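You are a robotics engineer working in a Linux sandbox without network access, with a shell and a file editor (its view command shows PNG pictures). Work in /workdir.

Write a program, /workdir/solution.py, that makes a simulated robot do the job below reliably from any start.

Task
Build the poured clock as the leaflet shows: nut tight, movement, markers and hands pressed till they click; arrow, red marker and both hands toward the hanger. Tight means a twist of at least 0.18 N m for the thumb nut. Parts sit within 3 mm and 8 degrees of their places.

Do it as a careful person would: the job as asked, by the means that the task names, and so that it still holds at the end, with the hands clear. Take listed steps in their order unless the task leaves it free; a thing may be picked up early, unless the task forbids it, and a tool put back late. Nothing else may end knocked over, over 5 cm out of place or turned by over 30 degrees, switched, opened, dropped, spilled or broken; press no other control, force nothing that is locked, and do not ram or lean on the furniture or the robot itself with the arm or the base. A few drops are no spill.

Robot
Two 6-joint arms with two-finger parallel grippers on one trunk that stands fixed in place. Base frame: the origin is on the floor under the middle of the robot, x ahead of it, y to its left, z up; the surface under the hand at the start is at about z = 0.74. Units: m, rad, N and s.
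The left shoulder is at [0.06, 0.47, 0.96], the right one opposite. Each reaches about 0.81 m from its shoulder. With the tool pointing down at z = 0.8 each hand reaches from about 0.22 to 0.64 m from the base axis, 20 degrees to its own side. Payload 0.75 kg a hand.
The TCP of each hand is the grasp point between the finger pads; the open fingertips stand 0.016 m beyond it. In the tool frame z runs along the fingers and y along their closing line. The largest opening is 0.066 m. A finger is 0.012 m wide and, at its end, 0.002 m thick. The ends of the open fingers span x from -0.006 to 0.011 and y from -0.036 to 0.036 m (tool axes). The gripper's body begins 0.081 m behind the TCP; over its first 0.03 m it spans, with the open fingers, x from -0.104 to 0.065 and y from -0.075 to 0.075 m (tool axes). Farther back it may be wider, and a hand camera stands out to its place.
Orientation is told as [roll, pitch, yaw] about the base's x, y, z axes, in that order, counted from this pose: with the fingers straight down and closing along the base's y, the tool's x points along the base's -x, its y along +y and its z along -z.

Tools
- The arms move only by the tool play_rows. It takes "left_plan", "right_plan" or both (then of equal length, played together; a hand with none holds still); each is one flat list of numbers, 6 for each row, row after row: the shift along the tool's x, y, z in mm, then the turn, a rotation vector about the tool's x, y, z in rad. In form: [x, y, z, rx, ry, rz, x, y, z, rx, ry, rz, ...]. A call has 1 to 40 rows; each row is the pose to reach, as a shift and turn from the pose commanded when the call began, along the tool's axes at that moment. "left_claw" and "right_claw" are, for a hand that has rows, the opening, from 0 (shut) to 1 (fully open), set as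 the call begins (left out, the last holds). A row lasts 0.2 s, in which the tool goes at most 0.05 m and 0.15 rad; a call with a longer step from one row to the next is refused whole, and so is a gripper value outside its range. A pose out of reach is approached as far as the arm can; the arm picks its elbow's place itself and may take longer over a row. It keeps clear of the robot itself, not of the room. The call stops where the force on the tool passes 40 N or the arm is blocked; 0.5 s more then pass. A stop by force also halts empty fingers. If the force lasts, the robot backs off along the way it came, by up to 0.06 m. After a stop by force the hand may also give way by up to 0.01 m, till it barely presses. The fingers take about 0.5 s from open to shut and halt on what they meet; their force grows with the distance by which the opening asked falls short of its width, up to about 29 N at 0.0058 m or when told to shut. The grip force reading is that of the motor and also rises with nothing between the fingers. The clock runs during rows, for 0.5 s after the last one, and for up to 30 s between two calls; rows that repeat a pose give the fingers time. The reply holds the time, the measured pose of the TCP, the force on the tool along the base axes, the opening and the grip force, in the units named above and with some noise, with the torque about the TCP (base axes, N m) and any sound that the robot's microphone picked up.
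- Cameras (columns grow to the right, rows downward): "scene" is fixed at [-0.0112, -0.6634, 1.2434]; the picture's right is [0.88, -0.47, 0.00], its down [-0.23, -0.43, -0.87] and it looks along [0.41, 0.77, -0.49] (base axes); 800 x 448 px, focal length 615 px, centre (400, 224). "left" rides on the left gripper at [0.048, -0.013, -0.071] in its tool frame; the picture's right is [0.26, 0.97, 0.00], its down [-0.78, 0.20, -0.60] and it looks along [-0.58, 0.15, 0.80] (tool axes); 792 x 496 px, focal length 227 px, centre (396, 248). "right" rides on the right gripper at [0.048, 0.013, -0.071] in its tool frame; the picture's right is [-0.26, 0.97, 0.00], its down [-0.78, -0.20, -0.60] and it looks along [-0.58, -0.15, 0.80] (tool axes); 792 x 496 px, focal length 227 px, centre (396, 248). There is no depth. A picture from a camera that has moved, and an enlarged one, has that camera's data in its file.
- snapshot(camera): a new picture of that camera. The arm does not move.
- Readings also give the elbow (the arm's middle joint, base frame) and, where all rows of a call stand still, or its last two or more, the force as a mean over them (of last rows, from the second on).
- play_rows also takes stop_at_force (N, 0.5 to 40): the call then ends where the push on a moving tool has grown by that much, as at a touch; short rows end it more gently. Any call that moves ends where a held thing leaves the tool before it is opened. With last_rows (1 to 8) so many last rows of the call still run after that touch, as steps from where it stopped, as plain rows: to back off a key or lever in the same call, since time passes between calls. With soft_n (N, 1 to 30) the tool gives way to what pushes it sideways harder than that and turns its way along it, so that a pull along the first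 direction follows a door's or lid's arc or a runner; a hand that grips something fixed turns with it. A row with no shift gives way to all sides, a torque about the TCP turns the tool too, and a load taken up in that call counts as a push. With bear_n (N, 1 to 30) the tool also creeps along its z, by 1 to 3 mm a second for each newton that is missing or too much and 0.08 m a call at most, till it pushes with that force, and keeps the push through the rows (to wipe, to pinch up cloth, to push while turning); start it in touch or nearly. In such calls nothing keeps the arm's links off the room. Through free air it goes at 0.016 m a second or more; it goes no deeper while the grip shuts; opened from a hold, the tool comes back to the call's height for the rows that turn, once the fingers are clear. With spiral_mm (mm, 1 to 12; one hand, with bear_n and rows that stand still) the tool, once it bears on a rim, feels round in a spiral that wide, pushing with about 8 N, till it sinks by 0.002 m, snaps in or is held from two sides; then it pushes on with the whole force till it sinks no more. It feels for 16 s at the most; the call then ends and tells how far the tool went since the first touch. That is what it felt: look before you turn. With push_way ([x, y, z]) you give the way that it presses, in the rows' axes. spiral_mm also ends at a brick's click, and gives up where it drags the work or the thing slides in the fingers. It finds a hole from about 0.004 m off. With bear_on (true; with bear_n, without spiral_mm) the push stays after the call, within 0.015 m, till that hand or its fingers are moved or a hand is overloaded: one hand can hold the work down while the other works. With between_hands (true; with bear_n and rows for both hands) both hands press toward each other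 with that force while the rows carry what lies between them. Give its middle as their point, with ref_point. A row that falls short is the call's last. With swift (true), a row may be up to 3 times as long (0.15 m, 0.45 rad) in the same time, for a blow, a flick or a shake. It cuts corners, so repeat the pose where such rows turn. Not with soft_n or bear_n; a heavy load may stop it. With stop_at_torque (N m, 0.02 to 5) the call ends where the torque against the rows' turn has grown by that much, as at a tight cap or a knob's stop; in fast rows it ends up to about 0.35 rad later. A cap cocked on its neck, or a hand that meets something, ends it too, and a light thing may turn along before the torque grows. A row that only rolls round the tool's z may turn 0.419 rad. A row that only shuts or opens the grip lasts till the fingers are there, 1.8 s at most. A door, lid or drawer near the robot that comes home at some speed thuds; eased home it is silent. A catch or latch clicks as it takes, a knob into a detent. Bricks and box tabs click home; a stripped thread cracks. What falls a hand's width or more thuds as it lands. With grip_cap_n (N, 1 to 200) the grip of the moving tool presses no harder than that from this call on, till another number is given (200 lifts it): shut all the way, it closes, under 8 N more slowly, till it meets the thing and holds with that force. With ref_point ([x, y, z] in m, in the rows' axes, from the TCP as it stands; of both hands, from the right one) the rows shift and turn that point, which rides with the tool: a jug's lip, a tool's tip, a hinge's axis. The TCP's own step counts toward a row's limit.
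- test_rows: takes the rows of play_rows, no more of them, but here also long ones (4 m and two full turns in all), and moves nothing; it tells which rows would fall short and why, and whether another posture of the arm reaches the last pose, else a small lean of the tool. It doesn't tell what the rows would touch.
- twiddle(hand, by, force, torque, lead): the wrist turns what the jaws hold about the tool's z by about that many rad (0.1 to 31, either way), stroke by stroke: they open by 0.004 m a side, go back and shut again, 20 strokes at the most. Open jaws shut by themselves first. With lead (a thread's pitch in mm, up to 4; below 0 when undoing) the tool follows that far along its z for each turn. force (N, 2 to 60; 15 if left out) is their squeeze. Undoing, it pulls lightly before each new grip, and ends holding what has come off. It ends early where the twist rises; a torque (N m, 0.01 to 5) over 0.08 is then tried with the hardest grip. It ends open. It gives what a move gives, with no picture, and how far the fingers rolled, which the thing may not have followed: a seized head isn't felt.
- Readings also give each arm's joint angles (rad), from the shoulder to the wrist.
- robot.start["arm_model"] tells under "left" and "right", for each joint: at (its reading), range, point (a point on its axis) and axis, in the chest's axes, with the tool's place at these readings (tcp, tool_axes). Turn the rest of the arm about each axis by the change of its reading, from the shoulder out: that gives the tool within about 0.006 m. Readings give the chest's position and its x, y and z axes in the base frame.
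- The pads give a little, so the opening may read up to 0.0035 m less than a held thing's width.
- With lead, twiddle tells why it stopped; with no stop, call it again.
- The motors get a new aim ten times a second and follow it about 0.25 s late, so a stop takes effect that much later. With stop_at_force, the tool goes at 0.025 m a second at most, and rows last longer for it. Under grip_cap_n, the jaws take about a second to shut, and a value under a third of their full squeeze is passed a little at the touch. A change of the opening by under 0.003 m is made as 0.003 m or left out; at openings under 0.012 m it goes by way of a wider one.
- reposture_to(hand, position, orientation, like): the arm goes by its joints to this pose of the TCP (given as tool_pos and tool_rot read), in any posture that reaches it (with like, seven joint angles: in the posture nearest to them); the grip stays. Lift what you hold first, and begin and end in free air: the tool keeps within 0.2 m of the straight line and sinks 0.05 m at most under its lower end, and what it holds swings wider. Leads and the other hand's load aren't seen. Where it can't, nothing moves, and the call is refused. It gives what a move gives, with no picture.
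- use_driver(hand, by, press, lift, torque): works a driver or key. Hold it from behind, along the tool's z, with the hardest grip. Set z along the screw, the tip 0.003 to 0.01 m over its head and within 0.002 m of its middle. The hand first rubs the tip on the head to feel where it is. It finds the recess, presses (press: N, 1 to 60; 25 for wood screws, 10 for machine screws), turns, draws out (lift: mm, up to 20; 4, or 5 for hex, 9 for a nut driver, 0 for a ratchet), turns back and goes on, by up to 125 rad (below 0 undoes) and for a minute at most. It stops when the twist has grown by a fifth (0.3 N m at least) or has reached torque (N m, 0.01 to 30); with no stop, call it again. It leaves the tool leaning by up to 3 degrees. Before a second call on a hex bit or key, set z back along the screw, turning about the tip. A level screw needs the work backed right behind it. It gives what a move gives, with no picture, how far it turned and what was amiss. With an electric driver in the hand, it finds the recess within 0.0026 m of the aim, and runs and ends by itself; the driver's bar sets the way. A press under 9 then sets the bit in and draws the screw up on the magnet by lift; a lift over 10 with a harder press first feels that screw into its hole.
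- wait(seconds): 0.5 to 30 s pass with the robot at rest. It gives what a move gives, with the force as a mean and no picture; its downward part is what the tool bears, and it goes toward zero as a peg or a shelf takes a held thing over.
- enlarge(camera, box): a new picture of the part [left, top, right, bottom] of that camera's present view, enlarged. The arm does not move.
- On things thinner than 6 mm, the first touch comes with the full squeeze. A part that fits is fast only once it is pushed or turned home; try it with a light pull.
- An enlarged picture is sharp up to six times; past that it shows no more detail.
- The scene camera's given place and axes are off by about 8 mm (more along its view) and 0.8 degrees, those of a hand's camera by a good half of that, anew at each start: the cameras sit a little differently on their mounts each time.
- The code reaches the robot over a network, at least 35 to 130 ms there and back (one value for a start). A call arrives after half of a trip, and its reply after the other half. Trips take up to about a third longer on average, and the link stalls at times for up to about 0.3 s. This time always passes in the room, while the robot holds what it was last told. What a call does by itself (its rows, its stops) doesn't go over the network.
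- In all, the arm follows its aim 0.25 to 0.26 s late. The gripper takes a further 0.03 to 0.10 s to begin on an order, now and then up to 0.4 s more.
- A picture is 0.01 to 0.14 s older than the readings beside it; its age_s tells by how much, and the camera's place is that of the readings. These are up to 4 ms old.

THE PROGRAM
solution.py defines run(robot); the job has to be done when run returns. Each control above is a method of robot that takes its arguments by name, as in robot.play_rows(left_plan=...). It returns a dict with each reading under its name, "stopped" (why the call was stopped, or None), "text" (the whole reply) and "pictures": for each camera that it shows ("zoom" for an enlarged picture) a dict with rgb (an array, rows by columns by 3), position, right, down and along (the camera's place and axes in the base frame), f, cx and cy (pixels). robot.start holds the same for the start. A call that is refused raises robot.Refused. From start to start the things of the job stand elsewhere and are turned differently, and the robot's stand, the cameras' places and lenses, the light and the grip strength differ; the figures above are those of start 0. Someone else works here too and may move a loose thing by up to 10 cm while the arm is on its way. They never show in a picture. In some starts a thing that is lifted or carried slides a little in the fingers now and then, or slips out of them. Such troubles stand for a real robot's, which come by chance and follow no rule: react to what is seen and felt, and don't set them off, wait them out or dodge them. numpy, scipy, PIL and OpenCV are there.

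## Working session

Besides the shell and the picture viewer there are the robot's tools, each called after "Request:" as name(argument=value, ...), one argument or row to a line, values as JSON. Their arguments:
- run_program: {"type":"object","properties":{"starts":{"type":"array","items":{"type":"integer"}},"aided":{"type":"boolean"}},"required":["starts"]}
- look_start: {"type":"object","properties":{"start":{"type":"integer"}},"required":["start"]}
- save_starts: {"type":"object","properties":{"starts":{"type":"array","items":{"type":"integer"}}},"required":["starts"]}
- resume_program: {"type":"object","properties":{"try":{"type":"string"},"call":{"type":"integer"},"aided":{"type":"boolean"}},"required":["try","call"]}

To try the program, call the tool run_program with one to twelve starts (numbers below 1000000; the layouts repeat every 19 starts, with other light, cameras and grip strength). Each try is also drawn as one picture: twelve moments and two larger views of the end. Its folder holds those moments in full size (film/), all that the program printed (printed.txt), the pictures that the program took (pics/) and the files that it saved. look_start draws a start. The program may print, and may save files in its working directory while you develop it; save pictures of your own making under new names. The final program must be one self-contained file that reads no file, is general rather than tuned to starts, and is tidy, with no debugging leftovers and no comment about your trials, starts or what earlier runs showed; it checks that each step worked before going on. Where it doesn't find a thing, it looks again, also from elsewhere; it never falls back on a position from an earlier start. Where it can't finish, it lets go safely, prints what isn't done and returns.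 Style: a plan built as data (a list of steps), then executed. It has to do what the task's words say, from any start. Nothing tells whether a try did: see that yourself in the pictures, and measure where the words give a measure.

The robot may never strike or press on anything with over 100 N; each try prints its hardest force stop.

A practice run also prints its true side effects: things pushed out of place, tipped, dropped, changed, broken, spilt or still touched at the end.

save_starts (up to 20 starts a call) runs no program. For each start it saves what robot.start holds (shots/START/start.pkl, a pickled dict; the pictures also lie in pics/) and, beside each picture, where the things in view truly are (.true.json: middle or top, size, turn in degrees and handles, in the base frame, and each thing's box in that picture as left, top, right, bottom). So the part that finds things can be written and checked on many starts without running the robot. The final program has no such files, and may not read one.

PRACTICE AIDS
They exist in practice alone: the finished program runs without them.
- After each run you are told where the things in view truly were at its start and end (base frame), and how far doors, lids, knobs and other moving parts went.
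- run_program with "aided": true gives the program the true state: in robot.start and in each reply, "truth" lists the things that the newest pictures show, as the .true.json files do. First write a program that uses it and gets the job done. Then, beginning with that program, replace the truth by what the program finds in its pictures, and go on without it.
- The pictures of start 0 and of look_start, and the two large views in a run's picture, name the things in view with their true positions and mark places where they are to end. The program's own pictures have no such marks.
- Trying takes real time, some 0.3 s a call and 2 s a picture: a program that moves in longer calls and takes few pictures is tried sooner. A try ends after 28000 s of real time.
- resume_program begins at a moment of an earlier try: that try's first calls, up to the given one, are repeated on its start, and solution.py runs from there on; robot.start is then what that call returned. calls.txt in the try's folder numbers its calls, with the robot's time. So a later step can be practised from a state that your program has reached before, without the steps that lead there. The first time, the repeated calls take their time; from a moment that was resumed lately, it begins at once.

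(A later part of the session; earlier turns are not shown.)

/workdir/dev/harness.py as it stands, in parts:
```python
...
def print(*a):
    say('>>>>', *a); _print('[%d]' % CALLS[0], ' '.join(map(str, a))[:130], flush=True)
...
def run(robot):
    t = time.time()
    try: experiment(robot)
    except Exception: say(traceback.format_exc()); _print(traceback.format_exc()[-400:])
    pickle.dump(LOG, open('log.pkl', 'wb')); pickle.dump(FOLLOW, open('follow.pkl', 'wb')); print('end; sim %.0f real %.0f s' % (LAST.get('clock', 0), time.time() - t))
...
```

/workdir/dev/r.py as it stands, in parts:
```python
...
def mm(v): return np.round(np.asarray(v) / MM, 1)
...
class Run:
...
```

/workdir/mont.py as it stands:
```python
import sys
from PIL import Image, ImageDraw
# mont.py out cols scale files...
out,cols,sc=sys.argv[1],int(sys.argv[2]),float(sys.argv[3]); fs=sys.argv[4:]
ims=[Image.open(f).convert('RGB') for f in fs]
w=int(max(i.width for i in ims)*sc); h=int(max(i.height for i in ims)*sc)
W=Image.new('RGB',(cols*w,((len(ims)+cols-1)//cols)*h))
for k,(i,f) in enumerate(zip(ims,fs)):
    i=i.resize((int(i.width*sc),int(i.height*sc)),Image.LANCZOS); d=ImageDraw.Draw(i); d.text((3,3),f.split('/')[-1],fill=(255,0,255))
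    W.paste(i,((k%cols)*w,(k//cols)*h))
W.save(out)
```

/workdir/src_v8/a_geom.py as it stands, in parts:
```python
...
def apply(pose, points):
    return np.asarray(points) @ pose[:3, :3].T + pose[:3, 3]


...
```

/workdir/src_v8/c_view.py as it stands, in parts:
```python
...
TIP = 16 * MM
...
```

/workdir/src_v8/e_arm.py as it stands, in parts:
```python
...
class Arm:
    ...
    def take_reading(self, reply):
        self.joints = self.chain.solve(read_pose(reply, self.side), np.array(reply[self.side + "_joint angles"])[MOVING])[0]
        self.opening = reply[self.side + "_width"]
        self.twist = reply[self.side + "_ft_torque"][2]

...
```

```bash
cd /workdir && grep -v 'out of reach' runs/054_start78/log.txt | sed -n '/STEP 21/,$p' | cut -c1-200 | head -110
```

```text
[560 768s] ==== STEP 21 press on the hour hand
[560 768s]    hold right pitch 16 first 10 last 39 cost 1.0
[563 772s]    located [ 499.8 -162.6  743. ] h0.5 t0.0 moved [ 1.3  0.4 -4. ] 
[568 776s]    take [ 0.1 -0.6  0.6] mm [-0.6 -0.4 -0.2] deg F[-1.5, -0.3, 0.1] w16.4
[570 779s]     refit [-1.1  0.1 -1.4] mm [1.5 0.6 4.4] deg q0.96 n100
[570 779s]    AIM hour hand turned 1.0 clear 3.8
[570 779s]     dial [327.4  61.8 772.4] h29.7 t0.1 | [-0.   0.7  0.5] mm [0.1 0.1 0.1] deg n193
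[574 783s]       lined    [ 0.6  1.8 14.7] tilt 0.7 h-0.1 F[-0.1, 3.2, 0.4] w15.8
[575 784s]       lower 4  [-0.2 -0.8  4.9] tilt 0.4 h-0.2 F[-2.7, -5.2, 2.2] w15.8
[575 784s]     PECK hour hand True
[576 786s]       push 20  [-0.4 -1.6  1. ] tilt 0.6 h-0.3 F[5.0, 11.2, -2.7] w15.8
[577 787s]    !! play_rows snap None
[577 787s]       push 28  [-2.3 -3.  -3.2] tilt 1.0 h-0.5 F[3.9, 8.6, -2.2] w15.8
[582 795s]     dial [326.7  60.  769.2] h28.8 t0.5 | [-0.7 -1.8 -3.1] mm [ 0.5  0.  -1. ] deg n358
[582 795s]    HAND hour hand amiss 9.0 clear 4.5
[586 800s]    take [ 0.6  0.1 -0.3] mm [ 0.1  0.1 -0.4] deg F[1.6, -2.3, -0.2] w16.7
[587 801s] >>>> press on the hour hand: the hour hand had to be turned
[589 804s]    recovered
[591 804s]     dial [326.7  60.3 769. ] h28.8 t0.4 | [-0.   0.3 -0.2] mm [ 0.4 -0.1  0. ] deg n365
[591 804s]    HAND hour hand amiss 9.0 clear 4.5
[596 810s]    take [0.1 0.9 0.9] mm [0.1 0.8 0.3] deg F[-4.2, 6.6, 0.3] w16.4
[597 811s] >>>> press on the hour hand: the hour hand had to be turned
[599 813s]    recovered
[601 814s]     dial [326.5  61.1 768.9] h27.9 t0.4 | [-0.2  0.7 -0.1] mm [ 0.4 -0.  -0.9] deg n361
[601 814s]    HAND hour hand amiss 9.0 clear 4.5
[610 824s]    take [ 0.7 -0.6 -0.2] mm [-0.7  0.1 -0.2] deg F[-2.9, 2.1, 0.4] w16.7
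[611 825s] >>>> press on the hour hand: the hour hand had to be turned
[613 827s]    recovered
[615 828s]     dial [325.8  61.3 769.2] h27.6 t0.5 | [-0.8  0.3  0.2] mm [ 0.5 -0.  -0.3] deg n357
[615 828s]    HAND hour hand amiss 9.0 clear 4.5
[620 833s]    take [ 0.2  0.1 -0.6] mm [-0.4  0.2  0.4] deg F[0.1, -0.4, 0.1] w16.7
[621 834s] >>>> press on the hour hand: the hour hand had to be turned
[623 836s]    recovered
[625 837s]     dial [324.8  61.6 769.2] h28.7 t0.3 | [-0.9  0.2  0. ] mm [ 0.3 -0.   1.1] deg n360
[625 837s]    HAND hour hand amiss 9.0 clear 4.5
[629 842s]    take [ 0.1  1.5 -0.5] mm [ 0.2  0.2 -0.1] deg F[-0.1, 0.1, 0.2] w16.7
[630 843s] >>>> press on the hour hand: the hour hand had to be turned
[632 845s]    recovered
[634 846s]     dial [324.9  61.9 768.9] h28.7 t0.4 | [ 0.   0.3 -0.2] mm [ 0.4 -0.   0. ] deg n362
[634 846s]    HAND hour hand amiss 9.0 clear 4.5
[639 852s]    take [ 0.1  1.1 -1. ] mm [-0.5  0.5  0.4] deg F[-3.2, 4.7, 0.5] w16.7
[640 853s] >>>> press on the hour hand: the hour hand had to be turned
[642 855s]    recovered
[644 856s]     dial [325.   61.  768.9] h31.5 t0.4 | [ 0.1 -0.9 -0. ] mm [0.4 0.  2.8] deg n357
[644 856s]    HAND hour hand amiss 9.0 clear 4.5
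[653 865s]    take [ 0.9  0.1 -0.4] mm [-0.   0.4  0.2] deg F[-3.3, 5.8, 0.8] w16.7
[654 866s] >>>> press on the hour hand: the hour hand had to be turned
[656 868s]    recovered
[658 869s]     dial [324.3  61.  768.9] h40.1 t0.4 | [-0.6  0.   0. ] mm [ 0.4 -0.   8.6] deg n357
[658 869s]    HAND hour hand amiss 9.0 clear 4.5
[663 874s]    take [0.3 0.5 0.1] mm [-0.   0.4  0.2] deg F[0.7, -0.5, 0.5] w16.7
[664 875s] >>>> press on the hour hand: the hour hand had to be turned
[666 877s]    recovered
[668 878s]     dial [323.8  61.  769.3] h48.5 t0.5 | [-0.5 -0.   0.4] mm [ 0.5 -0.   8.4] deg n364
[668 878s]    HAND hour hand amiss 9.0 clear 4.5
[673 884s]    take [ 1.4 -1.   2.9] mm [-0.6  0.4  0. ] deg F[-2.1, 2.2, -0.4] w16.1
[674 885s] >>>> press on the hour hand: the hour hand had to be turned
[676 888s]    recovered
[678 888s]     dial [323.8  60.6 769.2] h48.8 t0.4 | [-0.  -0.4 -0. ] mm [0.4 0.  0.3] deg n367
[678 888s]    HAND hour hand amiss 9.0 clear 4.5
[683 894s]    take [ 0.1  1.1 -0.1] mm [0.1 0.7 0. ] deg F[-2.3, 3.1, -0.4] w16.4
[684 895s] >>>> press on the hour hand: the hour hand had to be turned
[686 897s]    recovered
[686 897s] >>>> Not done: press on the hour hand; press on the minute hand
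[687 900s] >>>> end; sim 900 real 2015 s
```

```bash
cd /workdir && grep -v 'out of reach' runs/054_start79/log.txt | grep -E '^\[(15[0-9]|16[0-9]) ' | cut -c1-200; sed -n '148,166p' runs/054_start79/calls.txt | cut -c1-200; ls runs/054_start79/ | head -40; cat dev/r.py
```

```text
[151 247s]     refit [-0.5  0.  -0.1] mm [-0.1 -0.5 -0.6] deg q0.85 n84
[151 247s]     dial [322.7  71.  772. ] h21.6 t0.1 | [-0.6  0.5 -0.8] mm [0.2 0.3 0.6] deg n244
[164 264s]     dial [322.8  70.8 772.5] h21.1 t0.2 | [ 0.1 -0.2  0.5] mm [-0.  -0.3 -0.6] deg n286
[164 264s]    spot thumb nut None q0.27 
[164 264s] >>>> slip on the thumb nut: the thumb nut is not on the spindle
[166 267s]    recovered
[168 270s]     dial [323.   70.7 772.4] h21.0 t0.1 | [ 0.2 -0.1 -0.1] mm [-0.1 -0.1 -0.1] deg n438
148 243.5 s play_rows
149 244.6 s play_rows
150 247.1 s play_rows
151 247.2 s enlarge
152 248.5 s play_rows
153 249.4 s play_rows
154 250.2 s play_rows
155 251.0 s play_rows
156 252.1 s play_rows
157 252.9 s play_rows
158 253.9 s play_rows
159 255.8 s play_rows
160 256.8 s play_rows
161 257.8 s play_rows
162 261.7 s play_rows
163 264.5 s play_rows
164 264.6 s enlarge
165 266.3 s play_rows
166 267.3 s play_rows
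calls.txt
ck_0015.pkl
ck_0035.pkl
ck_0055.pkl
ck_0081.pkl
ck_0093.pkl
ck_0119.pkl
dump_refit_0103.pkl
dump_refit_0151.pkl
dump_spot_0119.pkl
dump_spot_0139.pkl
dump_spot_0164.pkl
dump_spot_0170.pkl
dump_spot_0200.pkl
dump_spot_0230.pkl
dump_spot_0260.pkl
dump_spot_0290.pkl
dump_spot_0320.pkl
dump_spot_0350.pkl
dump_spot_0380.pkl
film
film.png
follow.pkl
log.pkl
log.txt
ov_0050.jpg
ov_0103.jpg
ov_0151.jpg
pics
printed.txt
solution.py
# offline replay: R = Run('037_start48'); cell = R.cell(step); view = R.view(call)
import glob, json, sys, time, re, pickle
from PIL import Image
exec(''.join(open(f).read() for f in sorted(glob.glob('/workdir/src/*.py'))))
np.set_printoptions(precision=4, suppress=True, linewidth=170)
def mm(v): return np.round(np.asarray(v) / MM, 1)
def pp(p): return '%s h%.1f t%.1f' % (mm(p[:3, 3]), heading(p) / DEG, tilt(p) / DEG)
class _U(pickle.Unpickler):
    def persistent_load(s, i):
        if i in ('robot', 'link'): return None
        if i == 'sift': return cv2.SIFT_create(1500)
        if i[:2] == 'k:': return next(k for k in KINDS if k.name == i[2:])
        return globals()[i[2:]]
class Run:
    def __init__(s, name):
        s.dir = '/workdir/runs/' + name; s.log = pickle.load(open(s.dir + '/log.pkl', 'rb')); s.text = open(s.dir + '/log.txt').read()
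        pics = [p for p in sorted(glob.glob(s.dir + '/pics/*.png'), key=lambda p: int(p.split('/')[-1].split('_')[0])) if '/000_' not in p]
        calls = [l for l in s.log if l[1] in ('snapshot', 'enlarge')]
        assert len(pics) == len(calls), (len(pics), len(calls))
        s.pics = {l[0]: (p, l[2]['camera']) for l, p in zip(calls, pics)}
        s.steps = {int(k): int(n) for n, k in re.findall(r'\[(\d+) \d+s\] ==== STEP (\d+)', s.text)}
    def cell(s, call):
        ck = max(f for f in glob.glob(s.dir + '/ck_*.pkl') if int(f[-8:-4]) < call)
        return _U(open(ck, 'rb')).load()[0]
    def view(s, call, cell=None):
        s.c = cell = cell or s.cell(call); f, side = s.pics[call]; arm = getattr(cell, side)
        arm.take_reading([l for l in s.log if l[0] < call and side + '_tool_pos' in l[3]][-1][3])
        j = json.load(open(f[:-4] + '.json')); j['rgb'] = np.array(Image.open(f).convert('RGB'))
        return View(j, arm)
def draw(view, items, name):
    im = view.rgb.copy()
    for shape, local in items:
        P, N, _ = marks_of(view, shape, local, ())
        for u in view.pixels(apply(local, P)): cv2.circle(im, (int(u[0] * 8), int(u[1] * 8)), 7, (255, 0, 255), -1, cv2.LINE_AA, 3)
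    cv2.imwrite(name, im[..., ::-1])
```

```bash
cd /workdir && sed -n '566,590p' runs/054_start78/calls.txt | cut -c1-160; ls runs/054_start78/ | tail -30; cat src/d2_things.py
```

```text
566 774.2 s play_rows
567 775.0 s play_rows
568 776.0 s play_rows
569 779.0 s play_rows
570 779.0 s enlarge
571 780.3 s play_rows
572 781.2 s play_rows
573 782.0 s play_rows
574 782.8 s play_rows
575 783.7 s play_rows
576 785.5 s play_rows
577 787.3 s play_rows
578 788.2 s play_rows
579 789.2 s play_rows
580 792.8 s play_rows
581 795.4 s play_rows
582 795.4 s enlarge
583 797.4 s play_rows
584 798.6 s play_rows
585 799.5 s play_rows
586 800.4 s play_rows
587 801.4 s play_rows
588 802.3 s play_rows
589 803.5 s play_rows
590 804.5 s play_rows
film
film.png
follow.pkl
log.pkl
log.txt
ov_0049.jpg
ov_0103.jpg
ov_0127.jpg
ov_0217.jpg
ov_0222.jpg
ov_0250.jpg
ov_0277.jpg
ov_0302.jpg
ov_0328.jpg
ov_0333.jpg
ov_0361.jpg
ov_0414.jpg
ov_0435.jpg
ov_0459.jpg
ov_0465.jpg
ov_0489.jpg
ov_0494.jpg
ov_0499.jpg
ov_0519.jpg
ov_0524.jpg
ov_0546.jpg
ov_0570.jpg
pics
printed.txt
solution.py

# ---------------------------------------------------------------- the other things

TABLE = 0.740
TRAY = 0.744
NEAR_EDGE = 0.2
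STAND_FACE = 0.7945
CASE_FLOOR = 8 * MM
CASE_RIM = 26 * MM
FACE = 32 * MM
FULL_GRIP = 200


def rounded_box(middle, half, height, radius):
    ball = np.vstack([ring(radius * np.cos(a), radius * np.sin(a), 12) for a in np.linspace(-np.pi / 2, np.pi / 2, 5)])
    corners = block((middle - half + radius, middle + half - radius), (radius - half, half - radius), (radius, height - radius))
    return (corners[:, None] + ball).reshape(-1, 3)


def off_notch(points):
    return np.abs(np.arctan2(points[:, 1], points[:, 0])) > 0.16


def marker_shape(radius, tone):
    dome = np.vstack([ring(radius, 9), *(ring(0.9 * radius * np.cos(a), 9 + 2.4 * np.sin(a)) for a in (0.3, 0.7, 1.1, 1.45))])
    return [Piece(drum(radius, 0, 9), ANY, marks=48), Piece(dome, tone, marks=48)]


def blade(root, shoulder, widest, tip):
    return Piece([[x, side * y, 1.5] for x, y in ((0, root), (shoulder, widest), (tip, 0)) for side in (1, -1)], LIGHT, marks=70)


CASE_ROUND = [Piece(drum(75, 0, 26, 72), WARM, False, 100, off_notch), Piece(ring(66, 26, 72), DARK, False, 70, off_notch)]
HANGER = [Piece(block((70, 122), (-11, 11), (3,)), WARM, False, 60, lambda points: points[:, 0] > 84)]
CRADLE = [Piece(block((-36.4, 26.4), (side * 28.6, side * 31.4), (14.7,)), LIGHT, False, 40) for side in (1, -1)] + [
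    Piece(block((end * 28.6 - 5, end * 31.4 - 5), (side * 14.2, side * 28), (14.7,)), LIGHT, False, 16,
          lambda points: np.abs(points[:, 1]) < 27) for side in (1, -1) for end in (1, -1)]
CASE_OUTSIDE = HANGER + [Piece(drum(74.5, 0, 26, 72), marks=0)] + CASE_ROUND
CASE = CASE_OUTSIDE + CRADLE
SPINDLE = [Piece(drum(3.7, 18, 31.5, 16), WARM, marks=24), Piece(drum(3.4, 31.5, 38.5, 16), WARM, marks=20),
           Piece(drum(2.65, 38.5, 47.6, 16), ANY, marks=24),
           Piece(np.vstack([drum(1.75, 47.6, 52.1, 16), ring(0.9, 53.6, 16)]), ANY, marks=16)]
MOVEMENT = [Piece(rounded_box(-5, 28, 18, 2.5), DARK, marks=100),
            Piece([[11.6, 7.4, 18], [11.6, -7.4, 18], [21.8, 0, 18]], RED, False, 36)] + SPINDLE


def case_places(view, centre, half):
    plan = Plan(view, centre + 0.02 * UP, half, 3 * MM)
    return [place - 0.02 * UP for place in plan.discs(np.clip(plan.colours @ WARM, 0.1, 0.65), 75 * MM, 0.12, 0.4)]


def fit_case(view, place):
    seen = fit_placed(view, CASE_ROUND[:1], level(place), [15, 15, 4, 1, 1, 1], 15 * MM)
    seen = fit_placed(view, CASE_ROUND, seen.pose, [5, 5, 4, 1, 1, 1], 4 * MM)
    local, warmth = best_heading(view, seen.local, *strip(86, 121, 7.5, 15, 3), WARM)
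    seen = fit_placed(view, CASE, view.pose @ local, [3, 3, 3, 1, 1, 3], 2.5 * MM)
    return seen if warmth > 1.5 and seen.quality > 0.5 and seen.count > 100 else None


def movement_places(view, centre, half):
    plan = Plan(view, centre + 0.014 * UP, half, 2 * MM)
    return [place - 0.014 * UP for place in plan.discs(plan.colours @ DARK, 29 * MM, 0.3, 0.6, 1.6) if place[0] > NEAR_EDGE]


def fit_movement(view, place):
    """The movement by its red arrow and its outline, level or aslant, or None."""
    spots = np.mgrid[-42:43:1.5, -42:43:1.5, 18:19].reshape(3, -1).T
    colours, shown = colours_at(view, inverse(view.pose) @ level(place), spots)
    red = shown & (colours @ RED > 0.6) & (colours[:, 1] - colours[:, 2] < 0.4)
    if red.sum() < 5:
        return None
    arrow = np.median(spots[red], 0) * [MM, MM, 0]
    for spread, slants, turns in (([5, 5, 4, 1, 1, 20], [np.zeros(3)], np.arange(-7, 8)),
                                  ([9, 9, 12, 10, 10, 20], [0.3 * way(k * np.pi / 3) for k in range(6)], np.arange(-2, 3))):
        fits = []
        for angle, slant in itertools.product(bearing(arrow) + 0.4 * turns, slants):
            guess = frame(turn(slant), place + arrow + length(slant) * 0.03 * UP) @ level(-15 * MM * way(angle), angle)
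            seen = fit_placed(view, MOVEMENT[:2], guess, spread, 8 * MM)
            fits.append(fit_placed(view, MOVEMENT, seen.pose, np.array(spread) * [0.6, 0.6, 0.7, 1, 1, 0.25], 1.5 * MM))
        seen = max(fits, key=lambda fit: fit.quality)
        if seen.quality > 0.6 and seen.count > 70:
            return seen
    return None


class Kind:
    """A kind of small part: its shape, its size (mm) and the tone by which it stands out."""

    def __init__(self, name, shape, radius, height, tone, least, looks_right, grip=3, pointed=False):
        self.name, self.shape, self.radius, self.height = name, shape, radius * MM, height * MM
        self.tone, self.least, self.looks_right, self.pointed = tone, least, looks_right, pointed
        self.grip, self.squeeze = grip * MM, FULL_GRIP if height > 5 else 8
        self.hull = Piece(np.vstack([piece.corners for piece in shape[pointed:]]) / MM, ANY, marks=80)

    def places(self, plan, faintest=1.0):
        return plan.discs(plan.colours @ self.tone, self.radius, faintest * self.least, 0.7, 1.8)

    def colour_fits(self, sighting):
        level_seen = self.height * (1 if tilt(sighting.pose) < 10 * DEG else 0.5)
        (top, shown), (ground, bare) = (colours_at(sighting.view, sighting.local, ring(share * self.radius / MM, height / MM, 16))
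                                        for share, height in ((0.7, level_seen), (2.0, 0.0)))
        if shown.sum() < 4 or bare.sum() < 4:
            return False
        colour = np.median(top[shown], 0)
        return self.looks_right(colour, colour @ LIGHT - np.median(ground[bare] @ LIGHT))

    def aimed(self, view, pose, degrees=180):
        """A hand turned about its hub, so far at most, to where the picture shows its blade, and how clearly it does."""
        edges = strip(13, 0.8 * self.shape[0].corners[:, 0].max() / MM, 2.5, 7, 1.5)
        local, clearness = best_heading(view, inverse(view.pose) @ pose, *edges, LIGHT, degrees=degrees)
        return view.pose @ local, clearness

    def fit(self, view, guess, slack):
        """The part standing near a guessed pose, or None."""
        seen = fit_placed(view, self.shape[self.pointed:], guess, [slack / MM, slack / MM, 3, 1, 1, 10], slack)
        pose = seen.pose
        if self.pointed:
            pose = self.aimed(view, pose)[0]
        seen = fit_placed(view, self.shape, pose, [2, 2, 2, 0.7, 0.7, 6], 1.2 * MM)
        return seen if seen.quality > 0.6 and seen.count > 25 and self.colour_fits(seen) else None

    def fit_fallen(self, view, middle, margin=0.0):
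        """The part lying on its side or aslant near a point, or None; other ways to lie must fit worse by a margin."""
        fits = []
        for (slant, give), k in itertools.product(((0.5, 8), (np.pi / 2, 1)), range(10)):
            guess = frame(turn(slant * way(k * np.pi / 5)), middle) @ frame(place=-self.height / 2 * UP)
            seen = fit_placed(view, [self.hull], guess, [5, 5, 3, give, give, 15], 4 * MM)
            fits.append(fit_placed(view, [self.hull], seen.pose, [2, 2, 2, give / 2, give / 2, 5], 1.2 * MM))
        seen = max(fits, key=lambda fit: fit.quality)
        clear = all(fit.quality <= seen.quality - margin for fit in fits if fit.pose[:3, 2] @ seen.pose[:3, 2] < 0.6)
        return seen if clear and seen.quality > 0.7 and seen.count > 40 and self.colour_fits(seen) else None


def is_white(colour, lighter):
    return abs(colour @ WARM) < 0.3 and lighter > -0.15


def is_brass(colour, lighter):
    return colour[1] - colour[2] > 0.4 and colour[0] - colour[1] < 0.5


def is_red(colour, lighter):
    return colour[0] - colour[1] > 0.5


def is_black(colour, lighter):
    return abs(colour @ WARM) < 0.3 and lighter < -0.25


WASHER = Kind("rubber washer", [Piece(drum(14, 0, 4), DARK, marks=72)], 14, 4, DARK, 0.3, is_black, 0.5)
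NUT = Kind("thumb nut", [Piece(drum(12.7, 0, 9), ANY, marks=60), Piece(ring(12.7, 9), WARM, marks=60), Piece(ring(4.3, 9), ANY, False, 24)],
           13, 9, WARM, 0.3, is_brass, 5.5)
RED_MARKER = Kind("red marker", marker_shape(8.5, RED), 8.5, 9, RED, 0.35, is_red)
BRASS_MARKER = Kind("brass marker", marker_shape(8.5, WARM), 8.5, 9, WARM, 0.3, is_brass)
WHITE_MARKER = Kind("white marker", marker_shape(6.5, LIGHT), 6.5, 9, LIGHT, 0.06, is_white)
HOUR_HAND = Kind("hour hand", [blade(3.5, 34.3, 5.5, 47.7), Piece(drum(9, 0, 8.5), ANY, marks=48),
                               Piece(ring(9, 8.5), LIGHT, marks=48), Piece(ring(2.8, 8.5), DARK, False, 16)],
                 9, 8.5, LIGHT, 0.06, is_white, pointed=True)
MINUTE_HAND = Kind("minute hand", [blade(4, 49.5, 4, 68.7), Piece(drum(7, 0, 8.7), ANY, marks=48),
                                   Piece(np.vstack([ring(7, 8.7), ring(5.6, 10.2)]), WARM, marks=48)],
                   7, 9, WARM, 0.25, is_brass, pointed=True)
RINGS = [WASHER, NUT]
KINDS = [*RINGS, RED_MARKER, BRASS_MARKER, HOUR_HAND, MINUTE_HAND, WHITE_MARKER]


def parts_in(view, kinds, centre, half, fallen=None):
    """The small parts that stand round a centre, as (kind, pose) pairs; those of one kind may have fallen over."""
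    def is_new(place):
        return all(length(place[:2] - pose[:2, 3]) > kind.radius + 3 * MM for kind, pose in kept)

    plan = Plan(view, centre + 11 * MM * UP, half, 1.25 * MM)
    found = [(kind, kind.fit(view, level(top - kind.height * UP), 4 * MM)) for kind in kinds for top in kind.places(plan)[:25]]
    kept = []
    for kind, seen in sorted((pair for pair in found if pair[1]), key=lambda pair: -pair[1].quality):
        if is_new(seen.pose[:3, 3]):
            kept.append((kind, level_at(seen.pose)))
    for middle in [place for place in fallen.places(plan, 0.5) if is_new(place)][:6] if fallen else []:
        seen = fallen.fit_fallen(view, middle)
        if seen and is_new(seen.pose[:3, 3]):
            kept.append((fallen, resting(seen.pose)))
    return kept
```

```bash
cd /workdir && cat > /tmp/a.py <<'EOF'
exec(open('/workdir/dev/r.py').read())
R=Run('054_start79')
print([(c,p[0].split('/')[-1]) for c,p in R.pics.items() if 135<c<205])
R2=Run('054_start78')
print([(c,p[0].split('/')[-1]) for c,p in R2.pics.items() if 555<c<700])
import subprocess
subprocess.run(['python3','mont.py','pics/m.png','2','0.8',*[R.pics[c][0] for c in (151,164,168,170)]])
subprocess.run(['python3','mont.py','pics/m2.png','2','0.8','runs/054_start78/ov_0570.jpg',*[R2.pics[c][0] for c in (563,582,678)]])
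EOF
python3 /tmp/a.py
```

```text
[(137, '165_zoom.png'), (139, '167_zoom.png'), (142, '171_zoom.png'), (144, '174_zoom.png'), (151, '181_zoom.png'), (164, '195_zoom.png'), (168, '200_zoom.png'), (170, '202_zoom.png'), (173, '205_zoom.png'), (175, '208_zoom.png'), (177, '210_zoom.png'), (179, '212_zoom.png'), (181, '215_zoom.png'), (183, '217_zoom.png'), (185, '219_zoom.png'), (187, '222_zoom.png'), (189, '224_zoom.png'), (191, '226_zoom.png'), (193, '229_zoom.png'), (195, '231_zoom.png'), (198, '234_zoom.png'), (200, '236_zoom.png'), (203, '240_zoom.png')]
[(562, '612_zoom.png'), (570, '620_zoom.png'), (582, '632_zoom.png'), (591, '642_zoom.png'), (601, '652_zoom.png'), (615, '666_zoom.png'), (625, '676_zoom.png'), (634, '686_zoom.png'), (644, '696_zoom.png'), (658, '710_zoom.png'), (668, '720_zoom.png'), (678, '731_zoom.png')]Traceback (most recent call last):
  File "/tmp/a.py", line 8, in <module>
    subprocess.run(['python3','mont.py','pics/m2.png','2','0.8','runs/054_start78/ov_0570.jpg',*[R2.pics[c][0] for c in (563,582,678)]])
                                                                                                 ~~~~~~~^^^
KeyError: 563
```

View /workdir/pics/m.png

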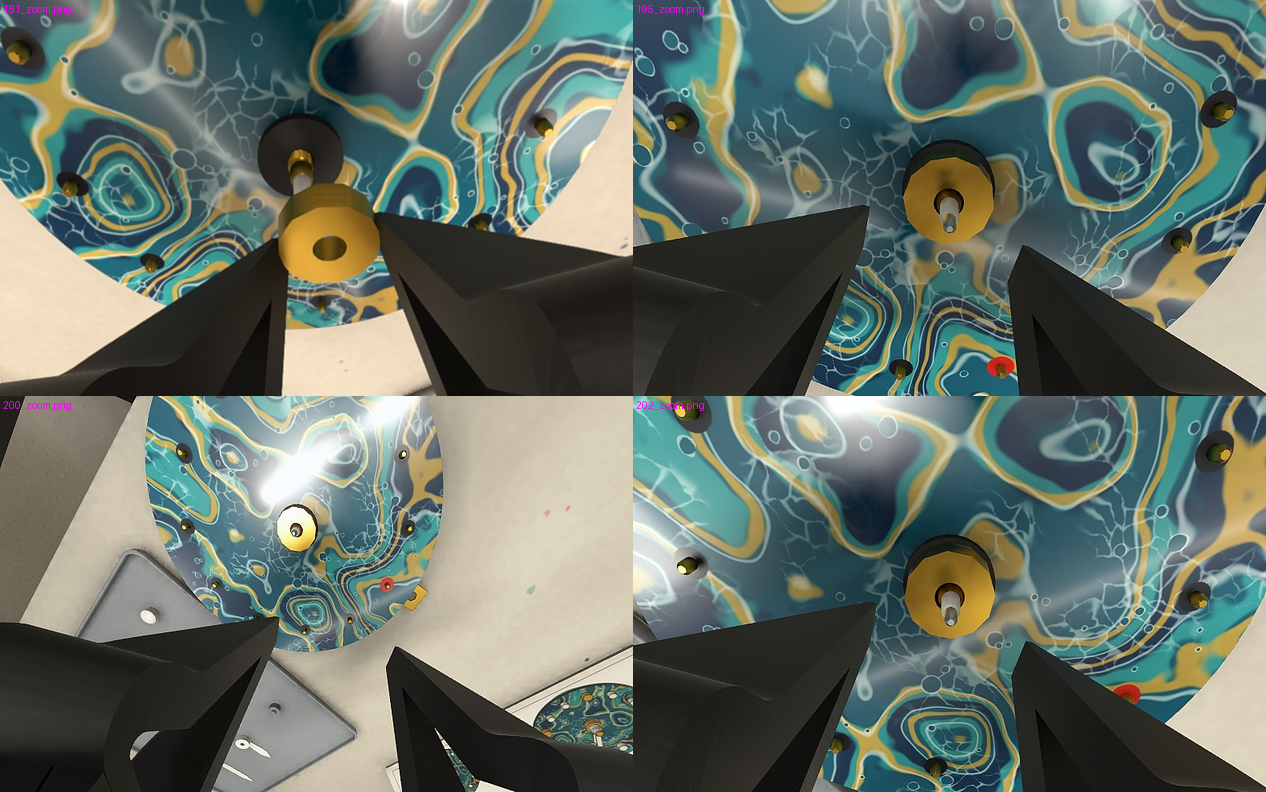

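View /workdir/pics/m2.png

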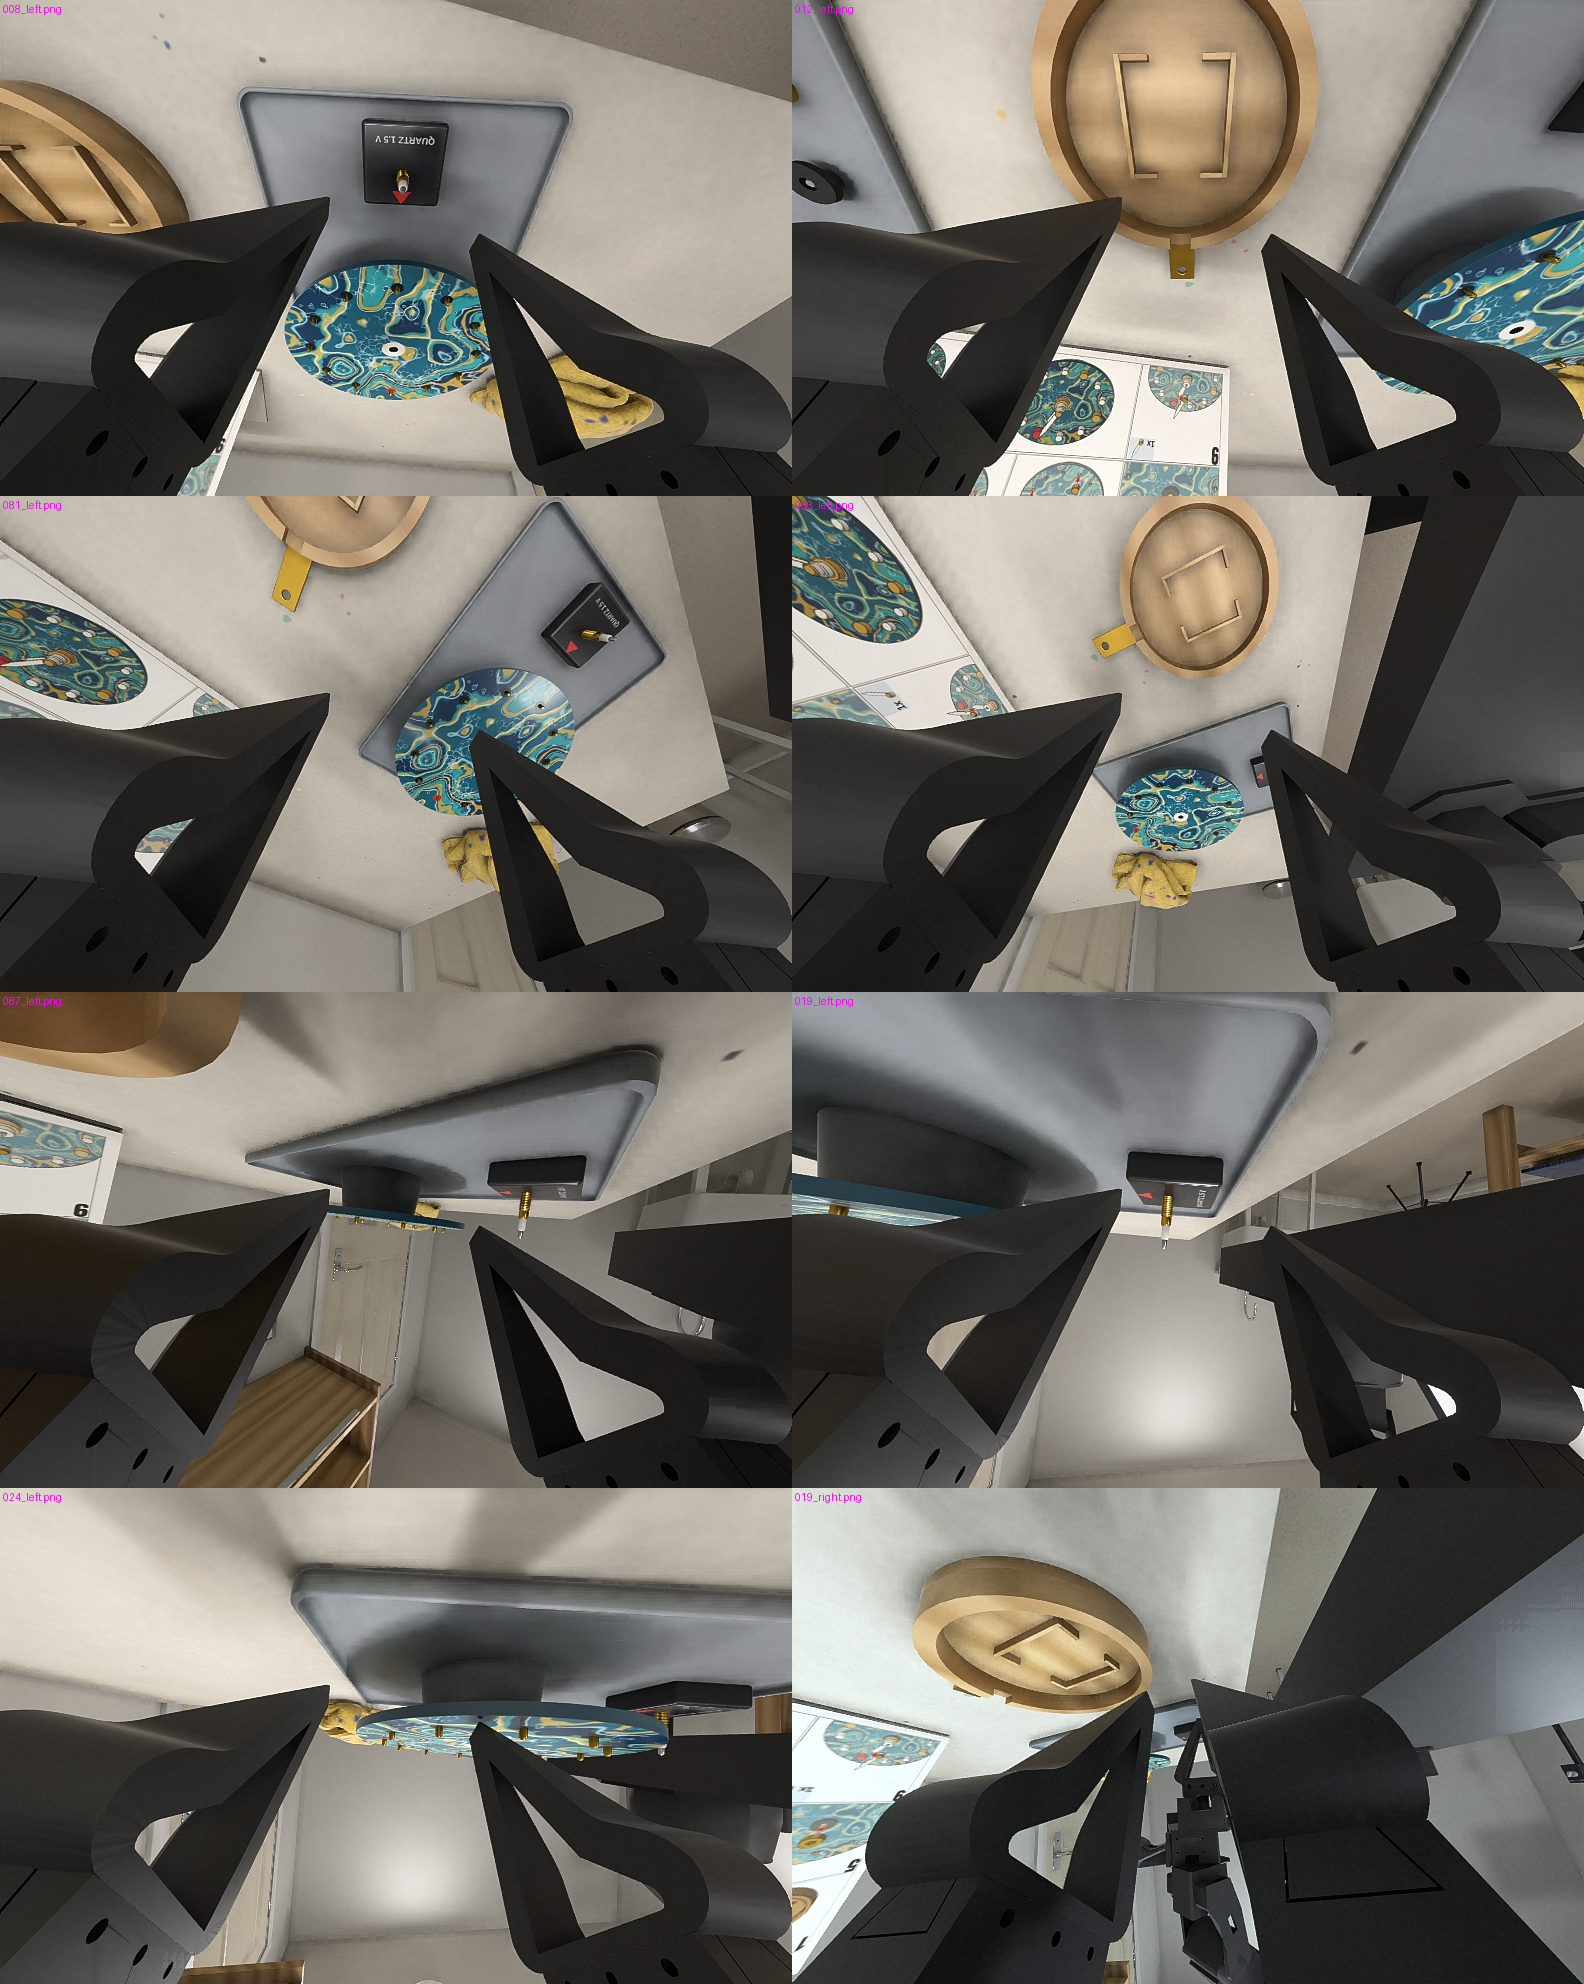

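```bash
cd /workdir && cat > /tmp/a.py <<'EOF'
exec(open('/workdir/dev/r.py').read())
R=Run('054_start79')
cell=R.cell(150)
for l in R.log:
    if 149<=l[0]<=162 and 'right_tool_pos' in l[3]:
        r=l[3]; cell.right.take_reading(r)
        print(l[0], mm(apply(cell.right.tool,[0.0025,0,TIP])), r['right_force'], r['right_ft_torque'], r['right_width'], r.get('heard'), r['stopped'], len(l[2].get('right_plan',[]))//6)
R3=Run('054_start80')
cell=R3.cell(R3.steps[8]-2)
for l in R3.log:
    if R3.steps[8]-22<=l[0]<=R3.steps[8] and 'right_tool_pos' in l[3]:
        r=l[3]; cell.right.take_reading(r)
        print(l[0], mm(apply(cell.right.tool,[0.0025,0,TIP])), r['right_force'], r['right_ft_torque'], r['right_width'], r.get('heard'), r['stopped'], len(l[2].get('right_plan',[]))//6)
R2=Run('054_start78')
import subprocess
subprocess.run(['python3','mont.py','pics/m2.png','2','0.8','runs/054_start78/ov_0570.jpg',*[R2.pics[c][0] for c in (562,582,678)]])
EOF
python3 /tmp/a.py; grep -h 'spot thumb nut' runs/054_start*/log.txt | grep -v None | awk '{print $8,$9,$10,$11}' | head -0; for d in runs/054_start*; do grep -B0 -A0 'spot thumb nut' $d/log.txt | head -3 | cut -c1-100 | tr '\n' '|'; echo; done
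```

```text
149 [481.5 -82.2 749.7] [0.4, 1.2, 0.0] [-0.07, 0.04, -0.02] 0.0247 None None 1
150 [317.8  73.1 818.2] [-4.9, -9.5, 1.4] [-0.06, 0.06, 0.02] 0.0247 None None 9
152 [322.4  72.8 812.4] [0.1, -2.1, 1.9] [-0.08, 0.08, 0.01] 0.0247 None None 1
153 [323.8  73.4 812.7] [1.6, 6.1, -0.6] [-0.08, 0.07, -0.04] 0.0247 None None 1
154 [323.   71.9 811.9] [-0.6, 0.1, -2.2] [0.06, -0.08, 0.06] 0.0247 None None 1
155 [323.8  73.6 812.5] [3.6, 6.9, -0.3] [-0.06, 0.06, -0.04] 0.0247 None None 1
156 [323.9  72.  812.4] [3.0, 6.8, -1.5] [-0.05, 0.0, -0.05] 0.0247 None None 1
157 [323.4  72.2 812.3] [0.6, 3.3, -0.9] [0.03, -0.02, -0.02] 0.0247 None None 1
158 [322.6  71.9 807. ] [0.2, 0.8, 3.0] [-0.1, 0.03, -0.06] 0.0247 None None 2
159 [323.5  71.  783.7] [-2.2, -4.4, 2.9] [-0.06, -0.01, -0.02] 0.0247 None None 6
160 [322.6  69.7 780.3] [-1.0, -3.1, 3.3] [0.1, -0.08, -0.05] 0.0388 None None 1
161 [322.7  69.8 817.4] [-1.0, -1.3, -4.1] [0.04, -0.05, -0.01] 0.0388 None None 2
162 [ 330.3 -423.   952.1] [-0.8, 1.0, -5.0] [0.04, -0.1, -0.04] 0.0388 None None 15
142 [ 332.6 -424.   954.9] [1.1, 0.6, -2.1] [0.01, 0.01, 0.05] 0.03 None None 0
143 [316.4  27.1 949.1] [-7.0, -12.6, -3.0] [0.1, -0.02, 0.12] 0.066 None None 13
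145 [ 329.9 -421.6  951.1] [5.5, 2.4, -0.2] [0.0, -0.03, -0.08] 0.066 None None 13
146 [ 329.6 -421.8  951. ] [4.7, 2.3, 0.3] [0.01, -0.04, -0.1] 0.066 None None 0
148 [ 329.5 -421.9  950.9] [5.4, 2.9, -0.8] [-0.04, -0.03, -0.07] 0.066 None None 0
149 [ 329.4 -421.9  950.9] [5.3, 0.9, 0.3] [0.0, -0.04, -0.09] 0.066 None None 0
150 [ 329.6 -422.2  950.8] [4.6, 2.0, 0.7] [0.02, -0.07, -0.1] 0.066 None None 0
151 [ 329.6 -422.3  950.8] [3.3, 2.3, 0.4] [0.0, -0.08, -0.06] 0.066 None None 0
152 [ 329.5 -422.3  950.7] [4.0, 1.3, -0.6] [0.0, -0.01, -0.1] 0.066 None None 0
153 [ 329.4 -422.4  950.7] [4.0, 1.7, -0.4] [-0.03, -0.07, -0.08] 0.066 None None 0
155 [ 329.3 -422.5  950.7] [4.3, 2.2, 0.6] [-0.04, -0.01, -0.1] 0.066 None None 0
156 [ 329.3 -422.5  950.7] [3.8, 1.5, -0.8] [0.03, 0.01, -0.08] 0.066 None None 0
157 [ 329.2 -422.5  950.7] [3.3, 1.2, -1.2] [-0.01, -0.03, -0.08] 0.066 None None 0
158 [ 329.2 -422.6  950.7] [4.3, 1.4, 0.1] [-0.01, -0.02, -0.09] 0.066 None None 0
159 [ 329.1 -422.6  950.7] [3.2, 1.7, -0.2] [0.01, 0.01, -0.05] 0.066 None None 0
160 [ 328.7 -422.6  950.8] [3.0, 1.8, -0.1] [-0.01, -0.06, -0.09] 0.066 None None 0
161 [ 328.7 -422.6  950.8] [2.7, 1.6, -0.6] [-0.01, -0.03, -0.05] 0.066 None None 0
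162 [ 328.6 -422.7  950.8] [2.8, 1.2, -0.9] [-0.03, -0.02, -0.07] 0.066 None None 0
[135 177s]    spot thumb nut [-0.6  0.3  0.2] mm [-0.2  0.   1.4] deg q0.82 |--|[138 187s]    spot thumb nut [-0.4  0.3  2.8] mm [-0.2 -0.3  1.9] deg q0.77 |
[138 206s]    spot thumb nut [-0.7  0.7  0.1] mm [-0.2 -0.2  1.5] deg q0.81 |--|[141 217s]    spot thumb nut [-0.4  0.4  3. ] mm [-0.  -0.1  0.4] deg q0.76 |
[139 207s]    spot thumb nut [ 0.2 -0.1  0.2] mm [-0.1  0.1  0.3] deg q0.82 |--|[141 212s]    spot thumb nut [ 0.5 -0.2  2.7] mm [-0.1  0.  -1.1] deg q0.76 |
[139 214s]    spot thumb nut None q0.17 |--|[164 264s]    spot thumb nut None q0.27 |
[141 203s]    spot thumb nut None q0.15 |--|[163 247s]    spot thumb nut [-0.7  0.8  0.2] mm [-0.   0.  -1.5] deg q0.78 |
[157 233s]    spot thumb nut [-0.3  0.4  0.3] mm [-0.   0.   1.5] deg q0.87 |--|[159 238s]    spot thumb nut [0.  0.3 2.8] mm [-0.  -0.1  1.3] deg q0.82 |
[159 226s]    spot thumb nut None q0.15 |--|[182 257s]    spot thumb nut [ 0.2 -0.1  0.3] mm [-0.1  0.2 -0.4] deg q0.79 |
[149 217s]    spot thumb nut [0.4 0.  0.7] mm [0.3 0.2 0.4] deg q0.82 |--|[151 222s]    spot thumb nut [ 0.9 -0.2  2.8] mm [-0.3 -0.2  0.8] deg q0.79 |
[140 202s]    spot thumb nut [0.4 0.2 0.3] mm [ 0.1  0.1 -3.3] deg q0.81 |--|[142 207s]    spot thumb nut [0.7 0.1 2.6] mm [ 0.   0.  -1.4] deg q0.78 |
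[142 206s]    spot thumb nut [-1.2 -0.3  0.3] mm [-0.  -0.   1.4] deg q0.79 |--|[144 211s]    spot thumb nut [-0.8 -0.5  2.9] mm [-0.1 -0.1  2.3] deg q0.78 |
[135 197s]    spot thumb nut None q0.15 |--|[156 225s]    spot thumb nut [-0.7  0.5  0.2] mm [-0.   0.   1.4] deg q0.80 |
[161 235s]    spot thumb nut [-0.5  0.6  0.2] mm [-0.   0.2 -0.5] deg q0.82 |--|[164 246s]    spot thumb nut [-0.1  0.6  2.6] mm [ 0.  -0.2 -0.5] deg q0.78 |
```

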